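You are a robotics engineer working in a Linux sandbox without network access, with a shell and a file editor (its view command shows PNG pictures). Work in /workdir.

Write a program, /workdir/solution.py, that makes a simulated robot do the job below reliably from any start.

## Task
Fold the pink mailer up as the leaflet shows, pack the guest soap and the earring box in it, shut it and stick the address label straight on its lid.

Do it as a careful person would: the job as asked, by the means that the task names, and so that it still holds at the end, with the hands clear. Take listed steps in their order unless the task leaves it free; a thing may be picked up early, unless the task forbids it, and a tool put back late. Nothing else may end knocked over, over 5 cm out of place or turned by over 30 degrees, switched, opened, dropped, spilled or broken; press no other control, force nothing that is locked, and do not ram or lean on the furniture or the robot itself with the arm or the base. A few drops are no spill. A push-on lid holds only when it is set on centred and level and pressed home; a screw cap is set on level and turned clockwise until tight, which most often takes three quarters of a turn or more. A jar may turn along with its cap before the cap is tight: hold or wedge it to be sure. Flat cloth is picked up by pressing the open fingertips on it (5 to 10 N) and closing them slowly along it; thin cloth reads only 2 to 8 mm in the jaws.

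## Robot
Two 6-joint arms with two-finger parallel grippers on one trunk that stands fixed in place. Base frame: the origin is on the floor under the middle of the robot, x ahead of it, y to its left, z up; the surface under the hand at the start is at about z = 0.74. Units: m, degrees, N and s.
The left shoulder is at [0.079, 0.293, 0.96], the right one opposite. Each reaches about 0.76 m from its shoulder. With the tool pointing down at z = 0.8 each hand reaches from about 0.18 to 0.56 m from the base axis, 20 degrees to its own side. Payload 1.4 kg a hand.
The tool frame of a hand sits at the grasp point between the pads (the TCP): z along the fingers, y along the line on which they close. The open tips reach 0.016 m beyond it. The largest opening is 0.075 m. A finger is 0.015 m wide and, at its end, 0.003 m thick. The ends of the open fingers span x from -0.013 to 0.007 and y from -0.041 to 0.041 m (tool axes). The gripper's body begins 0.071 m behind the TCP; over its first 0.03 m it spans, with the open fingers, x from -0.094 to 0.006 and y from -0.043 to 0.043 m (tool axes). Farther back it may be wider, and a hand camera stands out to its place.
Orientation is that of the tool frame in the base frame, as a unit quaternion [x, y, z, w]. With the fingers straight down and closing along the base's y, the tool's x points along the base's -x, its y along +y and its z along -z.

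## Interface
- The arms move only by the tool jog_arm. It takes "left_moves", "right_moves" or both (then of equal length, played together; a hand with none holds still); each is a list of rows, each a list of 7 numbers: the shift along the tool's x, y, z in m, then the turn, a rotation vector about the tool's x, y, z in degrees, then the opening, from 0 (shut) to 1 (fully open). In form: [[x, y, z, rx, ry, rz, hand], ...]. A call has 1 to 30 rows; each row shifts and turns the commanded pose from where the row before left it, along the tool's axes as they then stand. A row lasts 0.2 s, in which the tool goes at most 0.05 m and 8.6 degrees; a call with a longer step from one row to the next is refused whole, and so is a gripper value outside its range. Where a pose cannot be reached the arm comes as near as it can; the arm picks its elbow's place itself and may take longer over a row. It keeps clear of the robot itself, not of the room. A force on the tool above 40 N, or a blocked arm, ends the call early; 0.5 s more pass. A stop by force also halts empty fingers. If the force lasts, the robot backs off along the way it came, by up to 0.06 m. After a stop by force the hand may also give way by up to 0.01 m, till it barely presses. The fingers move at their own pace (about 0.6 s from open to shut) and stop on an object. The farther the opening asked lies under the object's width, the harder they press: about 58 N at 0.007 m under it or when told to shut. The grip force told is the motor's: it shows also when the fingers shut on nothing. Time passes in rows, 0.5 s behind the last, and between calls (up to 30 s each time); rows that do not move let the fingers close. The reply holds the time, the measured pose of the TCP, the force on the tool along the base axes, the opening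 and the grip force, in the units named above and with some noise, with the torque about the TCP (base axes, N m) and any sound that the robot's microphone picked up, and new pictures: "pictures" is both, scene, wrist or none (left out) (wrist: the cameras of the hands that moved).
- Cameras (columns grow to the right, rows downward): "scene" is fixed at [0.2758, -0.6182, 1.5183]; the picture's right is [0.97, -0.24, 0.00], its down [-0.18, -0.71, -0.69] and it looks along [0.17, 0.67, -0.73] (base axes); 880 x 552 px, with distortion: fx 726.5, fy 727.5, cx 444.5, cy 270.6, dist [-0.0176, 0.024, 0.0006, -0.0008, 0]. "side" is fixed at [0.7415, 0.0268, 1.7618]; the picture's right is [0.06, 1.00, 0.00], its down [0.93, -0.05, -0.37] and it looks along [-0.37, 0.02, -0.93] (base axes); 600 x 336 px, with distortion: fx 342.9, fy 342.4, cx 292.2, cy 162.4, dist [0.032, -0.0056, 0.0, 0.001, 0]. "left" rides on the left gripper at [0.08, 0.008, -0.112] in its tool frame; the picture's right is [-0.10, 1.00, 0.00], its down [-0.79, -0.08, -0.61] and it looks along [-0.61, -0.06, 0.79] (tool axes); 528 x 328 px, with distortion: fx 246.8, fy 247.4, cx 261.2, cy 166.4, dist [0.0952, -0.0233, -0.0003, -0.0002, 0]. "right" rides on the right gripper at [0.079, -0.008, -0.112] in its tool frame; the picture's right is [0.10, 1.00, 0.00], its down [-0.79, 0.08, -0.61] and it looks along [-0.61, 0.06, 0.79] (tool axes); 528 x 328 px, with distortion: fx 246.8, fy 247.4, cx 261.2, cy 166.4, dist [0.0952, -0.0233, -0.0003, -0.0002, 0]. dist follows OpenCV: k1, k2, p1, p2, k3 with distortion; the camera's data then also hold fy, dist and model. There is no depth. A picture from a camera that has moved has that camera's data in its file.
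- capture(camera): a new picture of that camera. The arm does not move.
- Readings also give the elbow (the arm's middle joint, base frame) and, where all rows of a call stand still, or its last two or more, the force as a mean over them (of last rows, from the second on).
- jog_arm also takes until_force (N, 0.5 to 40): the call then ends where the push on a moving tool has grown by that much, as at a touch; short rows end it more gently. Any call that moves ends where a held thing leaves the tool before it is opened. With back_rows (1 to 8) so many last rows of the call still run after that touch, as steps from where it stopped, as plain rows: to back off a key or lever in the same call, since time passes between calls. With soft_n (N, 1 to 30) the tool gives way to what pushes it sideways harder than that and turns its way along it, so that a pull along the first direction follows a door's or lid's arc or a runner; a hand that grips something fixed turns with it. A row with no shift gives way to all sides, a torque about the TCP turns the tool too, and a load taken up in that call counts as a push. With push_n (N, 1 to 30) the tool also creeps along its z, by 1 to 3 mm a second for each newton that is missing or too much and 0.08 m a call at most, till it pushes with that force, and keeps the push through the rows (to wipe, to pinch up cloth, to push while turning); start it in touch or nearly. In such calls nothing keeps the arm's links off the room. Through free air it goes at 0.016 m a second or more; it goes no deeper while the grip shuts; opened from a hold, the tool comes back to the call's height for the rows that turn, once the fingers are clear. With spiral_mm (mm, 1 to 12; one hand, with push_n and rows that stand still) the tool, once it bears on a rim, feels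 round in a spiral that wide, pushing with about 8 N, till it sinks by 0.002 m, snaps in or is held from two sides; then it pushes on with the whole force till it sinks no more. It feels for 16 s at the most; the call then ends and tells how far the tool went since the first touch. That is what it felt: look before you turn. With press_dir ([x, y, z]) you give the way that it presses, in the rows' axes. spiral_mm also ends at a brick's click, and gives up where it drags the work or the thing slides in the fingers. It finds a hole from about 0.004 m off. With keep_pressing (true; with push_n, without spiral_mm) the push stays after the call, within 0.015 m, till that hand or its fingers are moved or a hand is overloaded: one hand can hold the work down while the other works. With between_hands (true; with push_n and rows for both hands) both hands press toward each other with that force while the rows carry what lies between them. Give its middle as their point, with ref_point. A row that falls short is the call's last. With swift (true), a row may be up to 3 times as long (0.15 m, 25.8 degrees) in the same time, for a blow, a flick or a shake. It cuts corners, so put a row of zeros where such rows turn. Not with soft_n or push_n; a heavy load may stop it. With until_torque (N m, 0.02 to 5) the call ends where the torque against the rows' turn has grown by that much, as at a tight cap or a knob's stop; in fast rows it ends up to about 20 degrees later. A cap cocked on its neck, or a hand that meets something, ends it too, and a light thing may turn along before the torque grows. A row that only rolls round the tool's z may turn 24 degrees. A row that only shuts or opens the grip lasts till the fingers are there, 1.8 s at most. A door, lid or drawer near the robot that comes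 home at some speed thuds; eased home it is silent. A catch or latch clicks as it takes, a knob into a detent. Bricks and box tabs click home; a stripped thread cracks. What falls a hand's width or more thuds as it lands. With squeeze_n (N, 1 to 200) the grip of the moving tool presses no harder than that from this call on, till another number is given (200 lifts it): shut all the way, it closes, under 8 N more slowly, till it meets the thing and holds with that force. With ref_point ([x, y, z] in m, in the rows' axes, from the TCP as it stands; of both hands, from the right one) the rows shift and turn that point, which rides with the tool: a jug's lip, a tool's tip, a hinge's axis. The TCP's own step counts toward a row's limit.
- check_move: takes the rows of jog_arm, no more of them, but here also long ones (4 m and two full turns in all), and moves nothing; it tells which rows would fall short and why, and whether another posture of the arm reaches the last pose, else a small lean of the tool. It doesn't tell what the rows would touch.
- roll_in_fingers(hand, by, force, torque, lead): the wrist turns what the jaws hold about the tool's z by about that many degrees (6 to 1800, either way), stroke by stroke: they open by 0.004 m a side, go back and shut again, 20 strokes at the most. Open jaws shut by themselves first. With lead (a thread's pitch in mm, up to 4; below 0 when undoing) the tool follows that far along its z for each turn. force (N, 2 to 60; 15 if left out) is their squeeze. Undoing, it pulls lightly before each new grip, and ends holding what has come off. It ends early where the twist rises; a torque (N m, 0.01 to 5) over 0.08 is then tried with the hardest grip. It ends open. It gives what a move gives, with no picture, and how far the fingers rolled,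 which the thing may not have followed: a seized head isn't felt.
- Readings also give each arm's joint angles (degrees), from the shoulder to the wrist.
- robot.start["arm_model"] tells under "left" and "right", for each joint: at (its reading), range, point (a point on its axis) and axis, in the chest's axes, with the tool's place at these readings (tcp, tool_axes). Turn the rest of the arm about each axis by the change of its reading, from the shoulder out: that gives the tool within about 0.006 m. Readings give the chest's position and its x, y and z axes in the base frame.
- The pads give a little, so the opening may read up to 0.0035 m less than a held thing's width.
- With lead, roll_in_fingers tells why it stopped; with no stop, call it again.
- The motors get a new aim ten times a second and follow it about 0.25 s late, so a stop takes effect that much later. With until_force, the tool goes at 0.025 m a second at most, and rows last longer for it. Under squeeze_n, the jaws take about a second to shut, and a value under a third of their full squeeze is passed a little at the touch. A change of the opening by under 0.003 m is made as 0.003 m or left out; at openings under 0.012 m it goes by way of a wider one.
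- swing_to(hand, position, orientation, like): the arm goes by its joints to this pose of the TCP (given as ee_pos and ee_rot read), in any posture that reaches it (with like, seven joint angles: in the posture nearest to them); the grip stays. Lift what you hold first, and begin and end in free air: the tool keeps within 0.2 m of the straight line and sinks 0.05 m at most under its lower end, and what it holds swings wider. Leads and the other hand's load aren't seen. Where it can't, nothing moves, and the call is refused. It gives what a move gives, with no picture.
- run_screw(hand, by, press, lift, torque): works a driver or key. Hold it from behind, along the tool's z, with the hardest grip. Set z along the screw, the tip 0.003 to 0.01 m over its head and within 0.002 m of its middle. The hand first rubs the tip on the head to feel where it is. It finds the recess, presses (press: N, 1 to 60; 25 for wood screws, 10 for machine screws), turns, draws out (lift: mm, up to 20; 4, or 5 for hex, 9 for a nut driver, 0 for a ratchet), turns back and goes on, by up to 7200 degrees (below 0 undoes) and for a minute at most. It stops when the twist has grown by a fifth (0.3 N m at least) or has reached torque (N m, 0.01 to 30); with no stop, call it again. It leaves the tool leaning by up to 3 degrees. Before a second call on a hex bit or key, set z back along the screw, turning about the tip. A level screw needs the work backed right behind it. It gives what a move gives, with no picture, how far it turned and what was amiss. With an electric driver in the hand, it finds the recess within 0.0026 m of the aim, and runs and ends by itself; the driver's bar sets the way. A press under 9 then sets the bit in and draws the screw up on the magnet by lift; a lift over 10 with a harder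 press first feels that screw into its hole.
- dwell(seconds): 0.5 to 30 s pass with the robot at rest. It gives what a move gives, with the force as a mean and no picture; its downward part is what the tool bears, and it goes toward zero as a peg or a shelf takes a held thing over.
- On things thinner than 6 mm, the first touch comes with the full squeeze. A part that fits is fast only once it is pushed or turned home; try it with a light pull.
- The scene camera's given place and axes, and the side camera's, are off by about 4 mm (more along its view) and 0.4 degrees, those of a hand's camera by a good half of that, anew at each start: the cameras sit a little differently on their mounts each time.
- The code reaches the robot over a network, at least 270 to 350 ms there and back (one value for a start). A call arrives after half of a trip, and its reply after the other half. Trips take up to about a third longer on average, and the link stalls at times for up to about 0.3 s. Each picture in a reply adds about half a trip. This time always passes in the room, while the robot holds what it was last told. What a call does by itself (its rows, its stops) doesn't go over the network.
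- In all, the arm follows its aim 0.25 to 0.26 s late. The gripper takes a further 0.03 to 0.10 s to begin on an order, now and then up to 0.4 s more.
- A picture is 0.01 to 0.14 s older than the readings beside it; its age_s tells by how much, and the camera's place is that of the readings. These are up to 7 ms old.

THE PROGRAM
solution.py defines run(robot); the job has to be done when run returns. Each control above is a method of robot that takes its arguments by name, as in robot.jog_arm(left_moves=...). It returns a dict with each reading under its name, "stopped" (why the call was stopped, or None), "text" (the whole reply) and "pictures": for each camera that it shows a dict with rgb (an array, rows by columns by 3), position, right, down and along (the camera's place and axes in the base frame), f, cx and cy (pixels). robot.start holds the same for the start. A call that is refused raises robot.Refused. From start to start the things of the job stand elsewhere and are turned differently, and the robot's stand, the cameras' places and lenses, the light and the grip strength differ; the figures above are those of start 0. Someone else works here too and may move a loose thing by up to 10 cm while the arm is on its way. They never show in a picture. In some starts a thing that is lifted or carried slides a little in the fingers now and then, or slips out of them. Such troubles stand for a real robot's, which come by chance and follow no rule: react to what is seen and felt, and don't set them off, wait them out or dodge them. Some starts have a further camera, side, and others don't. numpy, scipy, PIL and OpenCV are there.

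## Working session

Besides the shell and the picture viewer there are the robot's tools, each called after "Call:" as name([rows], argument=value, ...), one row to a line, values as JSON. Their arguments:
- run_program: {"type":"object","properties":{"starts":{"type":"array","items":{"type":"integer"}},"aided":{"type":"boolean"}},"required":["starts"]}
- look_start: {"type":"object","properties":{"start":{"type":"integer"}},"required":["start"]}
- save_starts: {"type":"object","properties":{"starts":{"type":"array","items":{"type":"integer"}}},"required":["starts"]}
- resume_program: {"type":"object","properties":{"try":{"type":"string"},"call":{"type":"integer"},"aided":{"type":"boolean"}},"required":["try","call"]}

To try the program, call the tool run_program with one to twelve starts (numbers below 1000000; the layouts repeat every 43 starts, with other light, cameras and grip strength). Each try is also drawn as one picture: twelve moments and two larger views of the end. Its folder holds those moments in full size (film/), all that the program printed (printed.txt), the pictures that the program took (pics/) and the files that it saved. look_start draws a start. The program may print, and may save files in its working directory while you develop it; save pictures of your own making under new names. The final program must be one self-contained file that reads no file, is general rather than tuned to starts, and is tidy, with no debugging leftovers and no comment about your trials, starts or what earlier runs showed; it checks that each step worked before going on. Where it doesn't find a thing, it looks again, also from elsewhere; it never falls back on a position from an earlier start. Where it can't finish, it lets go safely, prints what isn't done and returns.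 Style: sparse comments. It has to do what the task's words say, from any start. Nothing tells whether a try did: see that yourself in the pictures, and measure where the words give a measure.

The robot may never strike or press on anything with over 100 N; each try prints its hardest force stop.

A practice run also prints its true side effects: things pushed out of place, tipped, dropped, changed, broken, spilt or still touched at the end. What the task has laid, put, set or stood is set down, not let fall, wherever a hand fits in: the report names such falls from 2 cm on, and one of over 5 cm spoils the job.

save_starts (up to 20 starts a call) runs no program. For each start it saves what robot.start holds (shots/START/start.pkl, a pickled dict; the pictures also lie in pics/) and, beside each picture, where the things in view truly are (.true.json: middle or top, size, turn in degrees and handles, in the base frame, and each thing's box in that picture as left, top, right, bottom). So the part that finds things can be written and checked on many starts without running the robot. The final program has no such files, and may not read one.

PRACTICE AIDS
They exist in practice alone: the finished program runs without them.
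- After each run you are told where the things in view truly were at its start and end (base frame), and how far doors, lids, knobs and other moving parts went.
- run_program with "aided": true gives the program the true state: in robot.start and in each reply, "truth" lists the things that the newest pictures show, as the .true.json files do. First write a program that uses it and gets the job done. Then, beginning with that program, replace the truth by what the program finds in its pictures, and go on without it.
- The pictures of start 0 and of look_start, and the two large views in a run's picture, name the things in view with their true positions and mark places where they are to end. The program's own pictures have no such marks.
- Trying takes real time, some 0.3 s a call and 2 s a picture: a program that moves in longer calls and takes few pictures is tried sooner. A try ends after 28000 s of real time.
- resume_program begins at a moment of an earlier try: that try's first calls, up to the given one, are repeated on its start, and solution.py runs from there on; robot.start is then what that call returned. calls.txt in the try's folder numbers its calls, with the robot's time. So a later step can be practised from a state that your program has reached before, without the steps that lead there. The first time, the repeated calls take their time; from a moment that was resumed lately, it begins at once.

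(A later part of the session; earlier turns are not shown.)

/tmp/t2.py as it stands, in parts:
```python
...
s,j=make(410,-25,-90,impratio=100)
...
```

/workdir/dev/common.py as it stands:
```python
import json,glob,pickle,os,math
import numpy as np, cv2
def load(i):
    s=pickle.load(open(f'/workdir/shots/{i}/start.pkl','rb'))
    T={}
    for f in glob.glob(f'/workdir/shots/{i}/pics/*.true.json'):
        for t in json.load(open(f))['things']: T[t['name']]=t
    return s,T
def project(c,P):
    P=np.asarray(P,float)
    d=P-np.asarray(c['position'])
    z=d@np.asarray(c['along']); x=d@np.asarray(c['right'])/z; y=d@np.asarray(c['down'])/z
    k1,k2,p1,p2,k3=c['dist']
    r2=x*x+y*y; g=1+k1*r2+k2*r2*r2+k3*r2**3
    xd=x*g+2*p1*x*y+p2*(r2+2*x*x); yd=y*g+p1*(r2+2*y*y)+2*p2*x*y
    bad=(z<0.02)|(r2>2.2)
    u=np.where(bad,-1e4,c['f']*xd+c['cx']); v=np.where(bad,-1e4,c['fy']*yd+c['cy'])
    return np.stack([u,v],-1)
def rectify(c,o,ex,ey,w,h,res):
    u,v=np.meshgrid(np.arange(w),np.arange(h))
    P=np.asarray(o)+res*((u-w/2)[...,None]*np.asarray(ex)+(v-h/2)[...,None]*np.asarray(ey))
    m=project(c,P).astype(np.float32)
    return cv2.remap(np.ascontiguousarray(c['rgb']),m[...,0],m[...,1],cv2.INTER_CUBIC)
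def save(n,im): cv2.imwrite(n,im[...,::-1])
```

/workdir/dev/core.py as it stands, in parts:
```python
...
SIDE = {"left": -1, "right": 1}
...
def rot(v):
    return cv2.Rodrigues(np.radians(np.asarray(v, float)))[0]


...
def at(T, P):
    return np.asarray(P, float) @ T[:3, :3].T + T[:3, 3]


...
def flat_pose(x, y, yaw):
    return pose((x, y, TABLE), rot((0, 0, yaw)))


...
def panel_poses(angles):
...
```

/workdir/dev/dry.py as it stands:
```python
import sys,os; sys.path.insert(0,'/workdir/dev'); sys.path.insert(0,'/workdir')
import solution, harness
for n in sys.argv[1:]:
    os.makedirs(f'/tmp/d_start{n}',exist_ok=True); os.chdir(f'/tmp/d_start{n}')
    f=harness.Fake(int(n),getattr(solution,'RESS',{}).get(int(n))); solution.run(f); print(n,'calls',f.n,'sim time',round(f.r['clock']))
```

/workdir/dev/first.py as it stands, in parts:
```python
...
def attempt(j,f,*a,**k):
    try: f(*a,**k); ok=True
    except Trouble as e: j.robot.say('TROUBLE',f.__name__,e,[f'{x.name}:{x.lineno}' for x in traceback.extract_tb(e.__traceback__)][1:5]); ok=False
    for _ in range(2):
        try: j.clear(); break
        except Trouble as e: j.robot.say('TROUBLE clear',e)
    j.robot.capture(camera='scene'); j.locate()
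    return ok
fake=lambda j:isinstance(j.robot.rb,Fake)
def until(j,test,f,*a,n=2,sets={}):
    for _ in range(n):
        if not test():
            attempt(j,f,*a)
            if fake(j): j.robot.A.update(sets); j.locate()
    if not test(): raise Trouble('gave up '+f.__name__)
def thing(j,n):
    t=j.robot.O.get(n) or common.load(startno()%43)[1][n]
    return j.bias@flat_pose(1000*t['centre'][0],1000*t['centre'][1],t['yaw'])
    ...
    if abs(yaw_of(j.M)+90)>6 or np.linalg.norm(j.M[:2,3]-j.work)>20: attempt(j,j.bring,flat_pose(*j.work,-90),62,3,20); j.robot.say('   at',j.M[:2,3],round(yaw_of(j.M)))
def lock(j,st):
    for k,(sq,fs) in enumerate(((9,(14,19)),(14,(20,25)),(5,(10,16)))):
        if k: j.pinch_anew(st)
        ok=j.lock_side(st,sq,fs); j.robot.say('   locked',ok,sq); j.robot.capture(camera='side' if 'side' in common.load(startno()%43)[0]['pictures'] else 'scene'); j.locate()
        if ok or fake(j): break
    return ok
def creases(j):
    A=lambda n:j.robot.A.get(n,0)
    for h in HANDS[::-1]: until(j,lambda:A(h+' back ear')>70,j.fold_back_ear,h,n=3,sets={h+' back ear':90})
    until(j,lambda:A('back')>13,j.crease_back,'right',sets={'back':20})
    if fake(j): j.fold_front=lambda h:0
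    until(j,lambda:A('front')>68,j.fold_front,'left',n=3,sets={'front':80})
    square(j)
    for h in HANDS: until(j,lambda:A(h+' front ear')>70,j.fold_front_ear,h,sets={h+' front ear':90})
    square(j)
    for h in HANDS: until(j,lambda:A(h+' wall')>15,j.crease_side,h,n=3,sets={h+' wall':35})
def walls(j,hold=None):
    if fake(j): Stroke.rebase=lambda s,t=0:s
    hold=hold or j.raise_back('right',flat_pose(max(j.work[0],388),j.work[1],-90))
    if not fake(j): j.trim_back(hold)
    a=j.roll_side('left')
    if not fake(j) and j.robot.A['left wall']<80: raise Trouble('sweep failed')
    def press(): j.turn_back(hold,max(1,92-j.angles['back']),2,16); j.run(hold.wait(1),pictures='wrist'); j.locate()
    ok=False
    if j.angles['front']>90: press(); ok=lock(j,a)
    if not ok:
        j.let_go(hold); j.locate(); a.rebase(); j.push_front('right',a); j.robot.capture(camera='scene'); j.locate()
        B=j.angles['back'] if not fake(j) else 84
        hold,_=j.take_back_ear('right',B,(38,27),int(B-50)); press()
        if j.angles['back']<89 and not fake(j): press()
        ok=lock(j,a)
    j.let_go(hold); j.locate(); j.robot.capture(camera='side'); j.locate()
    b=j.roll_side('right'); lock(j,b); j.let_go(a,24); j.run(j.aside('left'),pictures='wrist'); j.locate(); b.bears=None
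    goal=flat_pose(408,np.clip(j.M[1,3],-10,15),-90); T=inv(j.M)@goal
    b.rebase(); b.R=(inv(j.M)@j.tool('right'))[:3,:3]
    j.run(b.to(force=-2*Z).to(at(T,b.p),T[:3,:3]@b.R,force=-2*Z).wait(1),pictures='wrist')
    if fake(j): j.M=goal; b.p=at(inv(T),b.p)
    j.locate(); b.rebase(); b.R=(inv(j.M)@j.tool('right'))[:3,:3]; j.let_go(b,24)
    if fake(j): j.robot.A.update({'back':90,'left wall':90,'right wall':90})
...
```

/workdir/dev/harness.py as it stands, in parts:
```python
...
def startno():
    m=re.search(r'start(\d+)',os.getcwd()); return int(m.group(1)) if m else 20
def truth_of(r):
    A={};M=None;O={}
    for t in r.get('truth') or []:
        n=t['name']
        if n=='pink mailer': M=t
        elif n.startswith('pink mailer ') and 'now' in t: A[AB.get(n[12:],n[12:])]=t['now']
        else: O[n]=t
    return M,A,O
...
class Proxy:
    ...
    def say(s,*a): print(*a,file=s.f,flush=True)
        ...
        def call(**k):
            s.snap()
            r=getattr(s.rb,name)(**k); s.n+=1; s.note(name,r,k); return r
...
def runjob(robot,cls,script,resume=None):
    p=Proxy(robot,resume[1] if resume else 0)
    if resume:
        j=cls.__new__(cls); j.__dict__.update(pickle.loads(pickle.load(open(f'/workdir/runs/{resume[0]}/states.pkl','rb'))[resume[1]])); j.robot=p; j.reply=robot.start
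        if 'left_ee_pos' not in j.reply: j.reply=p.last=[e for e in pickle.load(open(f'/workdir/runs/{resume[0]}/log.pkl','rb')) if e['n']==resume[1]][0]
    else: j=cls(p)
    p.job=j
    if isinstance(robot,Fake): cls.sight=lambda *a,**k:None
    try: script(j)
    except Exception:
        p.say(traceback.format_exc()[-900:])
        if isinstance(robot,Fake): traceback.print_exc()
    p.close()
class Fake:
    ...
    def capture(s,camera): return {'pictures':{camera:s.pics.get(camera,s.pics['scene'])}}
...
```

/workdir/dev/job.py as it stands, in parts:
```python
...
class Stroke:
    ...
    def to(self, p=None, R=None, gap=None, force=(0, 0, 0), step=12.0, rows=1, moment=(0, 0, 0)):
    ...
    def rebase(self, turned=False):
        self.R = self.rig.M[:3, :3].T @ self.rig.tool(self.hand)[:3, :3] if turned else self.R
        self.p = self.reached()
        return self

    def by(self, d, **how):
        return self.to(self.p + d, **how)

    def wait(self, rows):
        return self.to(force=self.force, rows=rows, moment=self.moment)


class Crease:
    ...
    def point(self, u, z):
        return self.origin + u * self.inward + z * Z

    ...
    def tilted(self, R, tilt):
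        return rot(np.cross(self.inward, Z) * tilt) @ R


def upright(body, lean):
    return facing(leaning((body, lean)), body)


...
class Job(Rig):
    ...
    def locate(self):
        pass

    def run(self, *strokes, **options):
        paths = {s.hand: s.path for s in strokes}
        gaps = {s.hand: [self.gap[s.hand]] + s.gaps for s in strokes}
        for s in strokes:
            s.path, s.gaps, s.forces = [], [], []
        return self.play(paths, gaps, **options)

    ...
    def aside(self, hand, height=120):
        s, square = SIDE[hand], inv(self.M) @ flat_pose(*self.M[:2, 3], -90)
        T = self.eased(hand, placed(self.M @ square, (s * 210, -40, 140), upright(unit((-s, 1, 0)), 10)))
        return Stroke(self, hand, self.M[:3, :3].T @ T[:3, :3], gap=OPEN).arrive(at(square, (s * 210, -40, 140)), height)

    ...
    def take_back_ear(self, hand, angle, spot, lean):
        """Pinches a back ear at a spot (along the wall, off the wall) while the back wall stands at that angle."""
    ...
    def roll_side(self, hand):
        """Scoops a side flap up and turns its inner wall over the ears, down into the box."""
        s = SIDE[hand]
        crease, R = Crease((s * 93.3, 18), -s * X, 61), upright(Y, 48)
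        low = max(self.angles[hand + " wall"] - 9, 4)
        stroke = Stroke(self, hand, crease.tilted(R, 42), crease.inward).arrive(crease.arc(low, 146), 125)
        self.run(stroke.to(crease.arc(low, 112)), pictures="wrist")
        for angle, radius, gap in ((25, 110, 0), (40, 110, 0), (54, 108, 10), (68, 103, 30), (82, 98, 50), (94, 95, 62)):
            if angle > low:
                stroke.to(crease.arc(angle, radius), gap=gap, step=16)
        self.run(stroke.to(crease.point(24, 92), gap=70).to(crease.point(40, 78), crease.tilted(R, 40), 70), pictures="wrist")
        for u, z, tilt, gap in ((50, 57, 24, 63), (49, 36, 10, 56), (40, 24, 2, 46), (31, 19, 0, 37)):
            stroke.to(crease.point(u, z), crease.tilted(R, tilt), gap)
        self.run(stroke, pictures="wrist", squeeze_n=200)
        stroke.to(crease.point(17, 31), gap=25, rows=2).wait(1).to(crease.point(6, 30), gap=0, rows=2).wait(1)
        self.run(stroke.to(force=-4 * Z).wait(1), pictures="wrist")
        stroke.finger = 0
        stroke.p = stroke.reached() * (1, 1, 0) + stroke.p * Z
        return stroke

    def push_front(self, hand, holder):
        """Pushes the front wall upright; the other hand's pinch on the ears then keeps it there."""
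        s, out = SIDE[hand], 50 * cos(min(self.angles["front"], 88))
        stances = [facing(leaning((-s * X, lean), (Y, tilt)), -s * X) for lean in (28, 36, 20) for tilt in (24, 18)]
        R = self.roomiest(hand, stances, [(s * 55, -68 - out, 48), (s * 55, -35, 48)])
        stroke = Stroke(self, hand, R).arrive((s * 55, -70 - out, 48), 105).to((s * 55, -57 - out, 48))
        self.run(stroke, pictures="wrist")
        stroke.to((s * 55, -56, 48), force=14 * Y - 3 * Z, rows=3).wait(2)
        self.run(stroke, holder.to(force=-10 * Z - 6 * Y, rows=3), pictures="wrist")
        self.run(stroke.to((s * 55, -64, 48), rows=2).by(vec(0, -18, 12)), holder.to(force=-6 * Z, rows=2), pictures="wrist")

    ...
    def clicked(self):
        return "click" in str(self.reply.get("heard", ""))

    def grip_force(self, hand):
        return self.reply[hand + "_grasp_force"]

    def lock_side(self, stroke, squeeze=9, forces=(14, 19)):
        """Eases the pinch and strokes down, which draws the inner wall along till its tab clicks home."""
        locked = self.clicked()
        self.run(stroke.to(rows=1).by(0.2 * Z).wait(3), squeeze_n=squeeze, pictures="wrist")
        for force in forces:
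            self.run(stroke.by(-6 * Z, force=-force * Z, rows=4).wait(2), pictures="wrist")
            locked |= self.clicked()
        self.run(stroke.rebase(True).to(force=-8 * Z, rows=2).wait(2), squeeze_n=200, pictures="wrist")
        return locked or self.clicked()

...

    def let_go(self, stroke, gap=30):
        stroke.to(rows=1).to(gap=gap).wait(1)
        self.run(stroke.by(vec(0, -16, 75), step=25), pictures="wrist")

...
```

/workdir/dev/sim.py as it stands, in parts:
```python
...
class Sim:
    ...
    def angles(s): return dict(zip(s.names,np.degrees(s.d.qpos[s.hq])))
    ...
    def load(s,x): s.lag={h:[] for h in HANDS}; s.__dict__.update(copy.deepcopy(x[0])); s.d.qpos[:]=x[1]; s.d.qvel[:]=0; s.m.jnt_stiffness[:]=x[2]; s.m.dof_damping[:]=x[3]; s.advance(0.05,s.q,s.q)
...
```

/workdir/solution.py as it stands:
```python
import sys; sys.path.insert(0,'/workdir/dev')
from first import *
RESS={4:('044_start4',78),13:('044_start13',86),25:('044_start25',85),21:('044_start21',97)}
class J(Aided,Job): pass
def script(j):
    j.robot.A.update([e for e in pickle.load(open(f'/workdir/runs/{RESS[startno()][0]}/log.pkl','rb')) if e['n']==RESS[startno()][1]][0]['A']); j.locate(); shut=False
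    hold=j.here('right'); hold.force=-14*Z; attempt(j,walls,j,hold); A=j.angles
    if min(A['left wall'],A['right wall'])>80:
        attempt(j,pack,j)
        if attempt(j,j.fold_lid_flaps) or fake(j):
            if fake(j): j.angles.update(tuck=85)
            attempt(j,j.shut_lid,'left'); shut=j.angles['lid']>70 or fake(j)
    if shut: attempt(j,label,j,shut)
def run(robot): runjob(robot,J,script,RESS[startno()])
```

```bash
cd /workdir
python - <<'E'
s=open('dev/job.py').read()
a=s.index("        for u, z, tilt, gap in ((50, 57, 24, 63)"); b=s.index("    def push_front")
s=s[:a]+'''        for u, z, tilt, gap in ((50, 57, 24, 63), (49, 36, 10, 56), (40, 25, 2, 46), (29, 27, 0, 35)):
            stroke.to(crease.point(u, z), crease.tilted(R, tilt), gap)
        self.run(stroke, pictures="wrist", squeeze_n=200)
        self.run(stroke.to(crease.point(17, 32) - 4 * Y, upright(Y, 44), 21, rows=2).wait(1), pictures="wrist")
        stroke.p, stroke.finger = stroke.p + s * X * stroke.gap / 2, 0
        return stroke

    def shut_on_side(self, stroke, squeeze):
        stroke.gap = 0
        stroke.to(stroke.p * (0, 1, 1) + SIDE[stroke.hand] * 90 * X).wait(2)
        self.run(stroke.to(force=-4 * Z).wait(1), squeeze_n=squeeze, pictures="wrist")

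'''+s[b:]
a=s.index("    def lock_side"); b=s.index("    def let_go")
s=s[:a]+'''    def lock_side(self, stroke, squeeze=12, roll=0):
        """Strokes down with a light pinch, which draws the inner wall along till its tab clicks home."""
        s, locked = SIDE[stroke.hand], False
        self.shut_on_side(stroke, squeeze)
        locked |= self.clicked()
        R = rot(-s * roll * Y) @ stroke.R
        for force in (1.1 * squeeze, 1.1 * squeeze + 5):
            stroke.by(-6 * Z, R=R, force=-force * Z, moment=-s * Y * 0.04 * squeeze * (roll > 0), rows=4)
            self.run(stroke.wait(2), pictures="wrist")
            locked |= self.clicked()
        stroke.rebase(True).R = rot(s * roll * Y) @ stroke.R
        self.run(stroke.to(force=-10 * Z, rows=2).wait(2), squeeze_n=200, pictures="wrist")
        return locked or self.clicked()

    def open_on_side(self, stroke):
        stroke.to(rows=1).to(gap=21).wait(2).to((stroke.p[0] - 2 * SIDE[stroke.hand], 14, 32), upright(Y, 44), step=8)
        self.run(stroke.wait(1), pictures="wrist")

'''+s[b:]
open('dev/job.py','w').write(s)
s=open('dev/first.py').read()
a=s.index("def lock(j,st):"); b=s.index("def creases")
s=s[:a]+'''def lock(j,st,kinds):
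    for k,(sq,roll) in enumerate(kinds):
        if k: j.open_on_side(st)
        ok=j.lock_side(st,sq,roll); j.robot.say('   locked',ok,sq,roll); j.robot.capture(camera='side' if 'side' in common.load(startno()%43)[0]['pictures'] else 'scene'); j.locate()
        if ok or fake(j): break
    if j.grip_force(st.hand)<45 and not fake(j) and not ok: j.open_on_side(st); j.shut_on_side(st,200)
    return ok
'''+s[b:]
a=s.index("    ok=False\n    if j.angles['front']>90"); b=s.index("    goal=flat_pose(408")
s=s[:a]+'''    ok=False
    if j.angles['front']>82: press(); ok=lock(j,a,[(12,0)])
    else: j.shut_on_side(a,200); j.run(a.to(force=-8*Z).wait(1))
    if not ok:
        j.let_go(hold); j.locate(); a.rebase(); j.push_front('right',a); j.robot.capture(camera='scene'); j.locate()
        B=j.angles['back'] if not fake(j) else 84
        hold,_=j.take_back_ear('right',B,(38,27),int(B-50)); press()
        if j.angles['back']<89 and not fake(j): press()
        a.rebase(); ok=lock(j,a,[(10,0)])
    j.let_go(hold); j.locate()
    b=j.roll_side('right'); ok2=lock(j,b,[(12,0),(14,7)])
    if not ok: j.open_on_side(a); ok=lock(j,a,[(12,0),(14,7)])
    if not ok2: j.open_on_side(b); ok2=lock(j,b,[(8,5)])
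    j.let_go(a,24); j.run(j.aside('left'),pictures='wrist'); j.locate(); b.bears=None
'''+s[b:]
open('dev/first.py','w').write(s)
E
export OMP_NUM_THREADS=1; python dev/dry.py 4 2>&1 | tail -12; sed -n 1,50p /tmp/d_start4/log.txt | cut -c1-110; cat /tmp/t2.py | head -40
```

```text
call 127 clearance (39, 'j4', 'body', 0)
call 182 clearance (24, 'finger', 'body', 7)
call 183 clearance (31, 'finger', 'body', 0)
call 184 clearance (37, 'finger', 'body', 0)
call 185 clearance (25, 'tip', 'body', 0)
call 186 clearance (31, 'finger', 'tip', 1)
call 187 clearance (36, 'finger', 'tip', 0)
call 190 clearance (37, 'body', 'finger', 24)
call 191 clearance (38, 'body', 'finger', 0)
4 calls 193 sim time 320
79 4s roll_side:400 l[-197.9   21.7   51.2] F[ 0 -2 -1] w0.0 
80 9s roll_side:404 l[-82.7  21.7  58.6] F[ 0 -2 -1] w70.0 
81 12s roll_side:407 l[-81.8  21.7  31.1] F[ 0 -2 -1] w35.0 
82 13s roll_side:408 l[-86.8  18.   35.8] F[ 0 -2 -1] w21.0 
83 16s shut_on_side:415 l[-92.7   9.5  28.9] F[ 0 -2 -1] w0.0 
84 17s walls:51 l[-95.5   0.9  22.4] F[ 0 -2 -1] w0.0 
85 20s let_go:465 r[ 91.4   5.8 112.1] F[ 1 -3 18] w30.0 
86 24s push_front:423 r[ 50.1 -68.1  50.2] F[ 1 -3 18] w0.0 
87 26s push_front:425 l[-100.9  -23.1    8.6] F[ 0 -2 -1] w0.0 r[ 51.2 -18.2  72.9] F[ 1 -3 18] w0.0 
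88 28s push_front:426 l[-94.1   5.2  25.6] F[ 0 -2 -1] w0.0 r[ 50.1 -83.   62.2] F[ 1 -3 18] w0.0 
89 28s walls:53 
90 33s take_back_ear:352 r[88.5 34.7 45. ] F[ 1 -3 18] w0.0 
91 35s press:48 r[100.5   7.   25.3] F[ 1 -3 18] w0.0 
92 37s shut_on_side:415 l[-92.7   9.5  28.9] F[ 0 -2 -1] w0.0 
93 39s lock_side:453 l[-97.7  -5.7  11.7] F[ 0 -2 -1] w0.0 
94 42s lock_side:453 l[-101.5  -17.    -1.5] F[ 0 -2 -1] w0.0 
95 44s lock_side:456 l[-97.   -3.6   7.3] F[ 0 -2 -1] w0.0 
   locked False 10 0
96 44s lock:28 
97 46s let_go:465 r[ 88.5  17.9 119.7] F[ 1 -3 18] w30.0 
98 50s roll_side:400 r[197.4  21.7  52.3] F[ 1 -3 18] w0.0 
99 54s roll_side:404 r[82.7 21.7 58.6] F[ 1 -3 18] w70.0 
100 57s roll_side:407 r[81.8 21.7 31.1] F[ 1 -3 18] w35.0 
101 59s roll_side:408 r[86.8 18.  35.8] F[ 1 -3 18] w21.0 
102 61s shut_on_side:415 r[93.3 10.6 29.4] F[ 1 -3 18] w0.0 
103 64s lock_side:453 r[101.4  -6.9   9.6] F[ 1 -3 18] w0.0 
104 66s lock_side:453 r[106.2 -16.8  -3.1] F[ 1 -3 18] w0.0 
105 68s lock_side:456 r[98.6 -0.8  8.3] F[ 1 -3 18] w0.0 
   locked False 12 0
106 68s lock:28 
107 70s open_on_side:461 l[-88.   17.9  35.8] F[ 0 -2 -1] w21.0 
108 72s shut_on_side:415 l[-92.7   9.5  28.9] F[ 0 -2 -1] w0.0 
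109 75s lock_side:453 l[-99.4 -10.6   8.4] F[ 0 -2 -1] w0.0 
110 77s lock_side:453 l[-103.2  -22.    -4.6] F[ 0 -2 -1] w0.0 
111 79s lock_side:456 l[-97.   -3.5   7.4] F[ 0 -2 -1] w0.0 
   locked False 12 0
112 79s lock:28 
113 82s open_on_side:461 r[88.  18.  35.8] F[ 1 -3 18] w21.0 
114 84s shut_on_side:415 r[93.3 10.6 29.4] F[ 1 -3 18] w0.0 
115 86s lock_side:453 r[100.5   1.4  16.3] F[ 1 -3 18] w0.0 
116 88s lock_side:453 r[103.9  -7.7   3.6] F[ 1 -3 18] w0.0 
117 90s lock_side:456 r[98.6 -0.8  8.3] F[ 1 -3 18] w0.0 
   locked False 8 5
118 90s lock:28 
119 93s let_go:465 l[-90.    2.   98.8] F[ 0 -2 -1] w24.0 
120 96s walls:62 l[-204.6  -45.3  141.2] F[ 0 -2 -1] w75.0 
121 98s walls:65 r[101.3  -3.1  21.1] F[ 1 -3 18] w0.0 
122 101s let_go:465 r[89.8  2.3 98.4] F[ 1 -3 18] w24.0 
123 103s clear:194 l[-206.4  -36.4  140.9] F[ 0 -2 -1] w75.0 r[206.4 -36.4 140.9] F[ 1 -3 18] w75.0 
124 103s attempt:10 
import sys; sys.path.insert(0,'/workdir/dev')
from local import *
s,j=make(410,-25,-90,impratio=100)
j.clear()
for h in HANDS[::-1]: j.fold_back_ear(h)
j.clear()
j.crease_back('right'); j.clear()
j.fold_front('left'); j.clear(); print(yaw_of(j.M)); j.bring(flat_pose(410,-25,-90),62,3,20); print(yaw_of(j.M))
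for h in HANDS: j.fold_front_ear(h)
j.clear(); n0=j.robot.n
pickle.dump((s.save(),j.aim),open('/tmp/half.pkl','wb'))
for h in HANDS: j.crease_side(h); j.clear()
n1=j.robot.n
hold=j.raise_back('right',flat_pose(410,-25,-90)); j.locate()
j.trim_back(hold); st=j.roll_side('left'); j.let_go(hold); j.locate(); st.rebase(); j.push_front('right',st)
j.locate(); st2=j.roll_side('right'); print(j.lock_side(st2)); st.rebase(); print(j.lock_side(st))
j.let_go(st,20); j.let_go(st2,20); j.clear()
pickle.dump((s.save(),j.aim),open('/tmp/box.pkl','wb'))
s.sheet(j.M,range(n0+1,n1+1),(0,0,40),(0.8,-0.5,0.4),span=450)
```

```bash
cd /workdir; python - <<'E'
s=open('dev/job.py').read()
s=s.replace('''        self.shut_on_side(stroke, squeeze)
        locked |= self.clicked()
''','''        self.shut_on_side(stroke, squeeze)
        if self.grip_force(stroke.hand) > squeeze + 9:
            self.open_on_side(stroke)
            self.shut_on_side(stroke, squeeze)
        locked |= self.clicked()
''')
open('dev/job.py','w').write(s)
E
export OMP_NUM_THREADS=1; python dev/dry.py 4 2>&1 | tail -1
```

```text
4 calls 197 sim time 329
```

Call:
resume_program(try="044_start4", call=78, aided=true)

```text
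start 4: the program ran to its end; ended at 405 s after 56 calls; force stops 0; side effects: none; picture: runs/053_start4/film.png
truly, at the start (base frame, m): pink mailer middle [0.468, 0.057, 0.741], turned -105.0 degrees; guest soap middle [0.55, 0.389, 0.749], turned 145.0 degrees; pink mailer inside top [0.472, 0.056, 0.743], turned -105.0 degrees; earring box middle [0.404, 0.296, 0.749], turned -113.0 degrees; address label middle [0.543, -0.255, 0.815], turned -104.0 degrees; pink mailer left front ear middle [0.418, 0.186, 0.741], turned to -0.0 degrees (shut 90.0, open 0.0); pink mailer right front ear middle [0.362, -0.031, 0.741], turned to -0.0 degrees (shut 90.0, open 0.0); pink mailer front wall middle [0.389, 0.078, 0.741], turned to 0.0 degrees (shut 90.0, open 0.0); pink mailer left outer wall middle [0.499, 0.177, 0.741], turned to -0.0 degrees (shut 90.0, open 0.0); pink mailer left wall top middle [0.508, 0.21, 0.741], turned to -0.0 degrees (shut 90.0, open 0.0); pink mailer left inner wall middle [0.516, 0.242, 0.741], turned to -0.0 degrees (shut 90.0, open 0.0); pink mailer right inner wall middle [0.42, -0.127, 0.741], turned to -0.0 degrees (shut 90.0, open 0.0); pink mailer right wall top middle [0.429, -0.095, 0.741], turned to -0.0 degrees (shut 90.0, open 0.0); pink mailer right outer wall middle [0.437, -0.063, 0.741], turned to -0.0 degrees (shut 90.0, open 0.0); pink mailer left back ear middle [0.574, 0.146, 0.741], turned to 0.0 degrees (shut 90.0, open 0.0); pink mailer right back ear middle [0.518, -0.072, 0.741], turned to 0.0 degrees (shut 90.0, open 0.0)
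truly, at the end (base frame, m): pink mailer middle [0.404, 0.019, 0.741], turned -90.0 degrees; guest soap middle [0.55, 0.389, 0.749], turned 145.0 degrees; earring box middle [0.404, 0.296, 0.749], turned -113.0 degrees; address label middle [0.543, -0.255, 0.815], turned -104.0 degrees; pink mailer left wall top middle [0.405, 0.15, 0.793], turned to 38.9 degrees (shut 90.0, open 0.0); pink mailer left inner wall middle [0.405, 0.122, 0.805], turned to 71.1 degrees (shut 90.0, open 0.0); pink mailer right lid wing middle [0.462, -0.086, 0.852], turned to -0.0 degrees (shut 90.0, open 0.0); pink mailer left lid wing middle [0.464, 0.123, 0.852], turned to -1.4 degrees (shut 90.0, open 0.0); pink mailer right wall top middle [0.404, -0.071, 0.803], turned to 81.3 degrees (shut 90.0, open 0.0); pink mailer left outer wall middle [0.405, 0.131, 0.766], turned to 51.6 degrees (shut 90.0, open 0.0); pink mailer right outer wall middle [0.404, -0.074, 0.772], turned to 89.6 degrees (shut 90.0, open 0.0); pink mailer left front ear middle [0.377, 0.109, 0.77], turned to 89.3 degrees (shut 90.0, open 0.0); pink mailer lid middle [0.463, 0.019, 0.852], turned to -1.0 degrees (shut 90.0, open 0.0); pink mailer tuck flap middle [0.468, 0.019, 0.929], turned to 0.1 degrees (shut 90.0, open 0.0); pink mailer front wall middle [0.353, 0.02, 0.772], turned to 90.7 degrees (shut 90.0, open 0.0); pink mailer back wall middle [0.457, 0.019, 0.772], turned to 87.0 degrees (shut 90.0, open 0.0)
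truly, parts that move: pink mailer left front ear turns from 90 (shut) to 0 (open) degrees: -0 at the start, -0 to 91.1 on the way, 89.3 at the end; pink mailer right front ear turns from 90 (shut) to 0 (open) degrees: -0 at the start, -0 to 95.4 on the way, 89.5 at the end; pink mailer front wall turns from 90 (shut) to 0 (open) degrees: 0 at the start, 0 to 91.4 on the way, 90.7 at the end; pink mailer left outer wall turns from 90 (shut) to 0 (open) degrees: -0 at the start, -0 to 90.5 on the way, 51.6 at the end; pink mailer left wall top turns from 90 (shut) to 0 (open) degrees: -0 at the start, -0 to 72.4 on the way, 38.9 at the end; pink mailer left inner wall turns from 90 (shut) to 0 (open) degrees: -0 at the start, -0 to 119.6 on the way, 71.1 at the end; pink mailer right inner wall turns from 90 (shut) to 0 (open) degrees: -0 at the start, -0 to 99.2 on the way, 98 at the end; pink mailer right wall top turns from 90 (shut) to 0 (open) degrees: -0 at the start, -0 to 98.9 on the way, 81.3 at the end
```

```bash
cd /workdir; cat > /tmp/lk.py <<'E'
import sys,pickle,glob; sys.path.insert(0,'/workdir/dev')
from harness import *
for d in sorted(sum((glob.glob(f'/workdir/runs/{a}') for a in sys.argv[1:]),[])):
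    L=pickle.load(open(d+'/log.pkl','rb')); T=open(d+'/log.txt').read().split('\n'); print('==',d[-11:])
    for e in L[1:]:
        if not re.match('roll_side|lock|shut_on|open_on|let_go|push_front|press|walls',e['tag']): continue
        M,A,O=truth_of(e); line=[t for t in T if t.startswith(f"{e['n']} ")][0]; out=[e['n'],e['tag'][:7]]
        for h,s in SIDE.items():
            if h+'_moves' not in e['kw']: continue
            w,t,i=[A.get(h+' '+k,np.nan) for k in('wall','top','inner')]
            p=at(panel_poses({h+' wall':w,h+' top':t,h+' inner':i})[h+' inner'],(s*220.6,0,1.5)) if w+t+i>215 else [0,0,0]
            m=re.search(h[0]+r'\[([^\]]*)\] F\[([^\]]*)\]',line); P=[round(float(x)) for x in m.group(1).split()]
            out.append(f"{h[0]}{P} Fz{m.group(2).split()[2]} w{1000*e[h+'_width']:.1f} g{e[h+'_grasp_force']:.0f} W{w:.0f} T{t:.0f} I{i:.0f} X{s*p[0]:.1f}".replace(', ',','))
        out+=[f'{k[0].upper()}{A[k]:.0f}' for k in('front','back') if k in A]+[e.get('heard',''),'STOP' if e.get('stopped') else '']; print(*out)
E
python /tmp/lk.py '053_*'
```

```text
== /053_start4
80 roll_si l[-196,22,50] Fz2 w0.0 g43 W34 T1 I1 X0.0 B86  
81 roll_si l[-81,25,63] Fz4 w69.8 g0 W90 T54 I14 X0.0  
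82 roll_si l[-77,30,36] Fz1 w36.0 g0 W88 T72 I72 X52.6  
83 roll_si l[-84,23,38] Fz-2 w19.2 g1 W90 T68 I95 X70.2  
84 shut_on l[-89,22,37] Fz4 w8.5 g51 W90 T68 I112 X87.0  
85 walls:5 l[-88,21,37] Fz1 w8.5 g51 W90 T68 I112 X86.9  
86 let_go: r[87,8,111] Fz-3 w30.0 g0 Wnan T1 Inan X0.0 B86  
87 push_fr r[51,-70,50] Fz2 w0.0 g46 W34 Tnan Inan X0.0 F81 B81  
88 push_fr l[-89,27,34] Fz10 w8.5 g51 W90 T67 I113 X86.9 r[57,-39,56] Fz2 w0.0 g46 W34 Tnan Inan X0.0 F91 B81  
89 push_fr l[-88,30,37] Fz7 w8.4 g51 W90 T66 I114 X86.9 r[47,-82,62] Fz-2 w0.0 g46 W34 Tnan Inan X0.0 F91 B81  
90 walls:5 F91 B81  
92 press:4 r[88,22,38] Fz20 w2.0 g60 W34 T1 I1 X0.0  
93 press:4 r[89,21,37] Fz20 w2.0 g60 W34 T1 I1 X0.0  
94 shut_on l[-89,30,37] Fz5 w8.9 g12 W90 T65 I114 X86.9  
95 lock_si l[-89,29,30] Fz13 w9.0 g10 W90 T65 I114 X87.0  
96 lock_si l[-91,28,24] Fz12 w9.1 g10 W90 T65 I114 X87.0  
97 lock_si l[-90,30,25] Fz8 w8.3 g60 W90 T65 I115 X87.0  
98 lock:28  
99 let_go: r[86,7,111] Fz-3 w30.0 g0 Wnan T1 Inan X0.0 B89  
100 roll_si r[196,18,51] Fz3 w0.0 g46 W34 T1 I1 X0.0 F91 B88  
101 roll_si r[82,21,62] Fz4 w69.7 g1 W90 T56 I13 X0.0  
102 roll_si r[76,28,37] Fz1 w33.3 g2 W90 T99 I43 X49.6  
103 roll_si r[82,24,40] Fz0 w21.5 g1 W89 T95 I62 X63.7  
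104 shut_on r[84,23,39] Fz2 w18.7 g8 W89 T96 I65 X67.4  
105 lock_si r[86,21,34] Fz17 w19.0 g10 W89 T96 I65 X67.5  
106 lock_si r[86,20,28] Fz24 w19.7 g14 W89 T96 I65 X67.7  
107 lock_si r[82,22,32] Fz15 w18.3 g53 W90 T89 I74 X69.0  
108 lock:28  
109 open_on r[83,19,35] Fz-3 w21.1 g1 W89 T92 I71 X68.5  
110 shut_on r[86,18,35] Fz0 w17.9 g10 W89 T86 I80 X71.4  
111 lock_si r[86,16,30] Fz19 w20.5 g18 W91 T81 I85 X71.8  
112 lock_si r[89,16,23] Fz25 w21.3 g15 W91 T80 I86 X72.5  
113 lock_si r[90,19,24] Fz8 w8.6 g60 W90 T81 I99 X87.1 click 
114 lock:28 click 
115 open_on l[-84,22,36] Fz-1 w21.3 g0 W89 T57 I104 X68.7  
116 shut_on l[-90,22,36] Fz0 w8.7 g15 W90 T62 I118 X86.9  
117 lock_si l[-91,20,29] Fz14 w8.9 g10 W90 T63 I117 X86.9  
118 lock_si l[-92,19,24] Fz15 w9.0 g11 W90 T64 I116 X86.9  
119 lock_si l[-91,21,26] Fz9 w8.3 g60 W90 T64 I116 X87.1  
120 lock:28  
121 open_on l[-86,21,36] Fz-3 w21.2 g0 W89 T59 I106 X71.5  
122 shut_on l[-89,19,36] Fz0 w8.5 g27 W90 T62 I118 X86.9  
123 open_on l[-85,20,37] Fz2 w20.6 g0 W89 T59 I103 X69.2  
124 shut_on l[-89,20,36] Fz3 w8.4 g36 W90 T62 I117 X86.9  
125 lock_si l[-92,19,31] Fz20 w11.9 g16 W90 T66 I114 X87.0  
126 lock_si l[-92,17,22] Fz17 w12.5 g14 W90 T67 I113 X86.9  
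127 lock_si l[-91,22,24] Fz10 w8.3 g60 W90 T60 I120 X87.0  
128 lock:28  
129 let_go: l[-90,1,95] Fz-3 w23.6 g0 W52 T39 I71 X0.0  
130 walls:6 l[-208,-21,142] Fz0 w74.6 g0 Wnan T39 I71 X0.0 F91 B87  
131 walls:6 r[93,-9,27] Fz2 w8.5 g59 W90 T81 I99 X87.1 F91 B87  
132 let_go: r[85,0,99] Fz-2 w23.9 g0 W90 T81 I98 X85.9 F91 B87  
```

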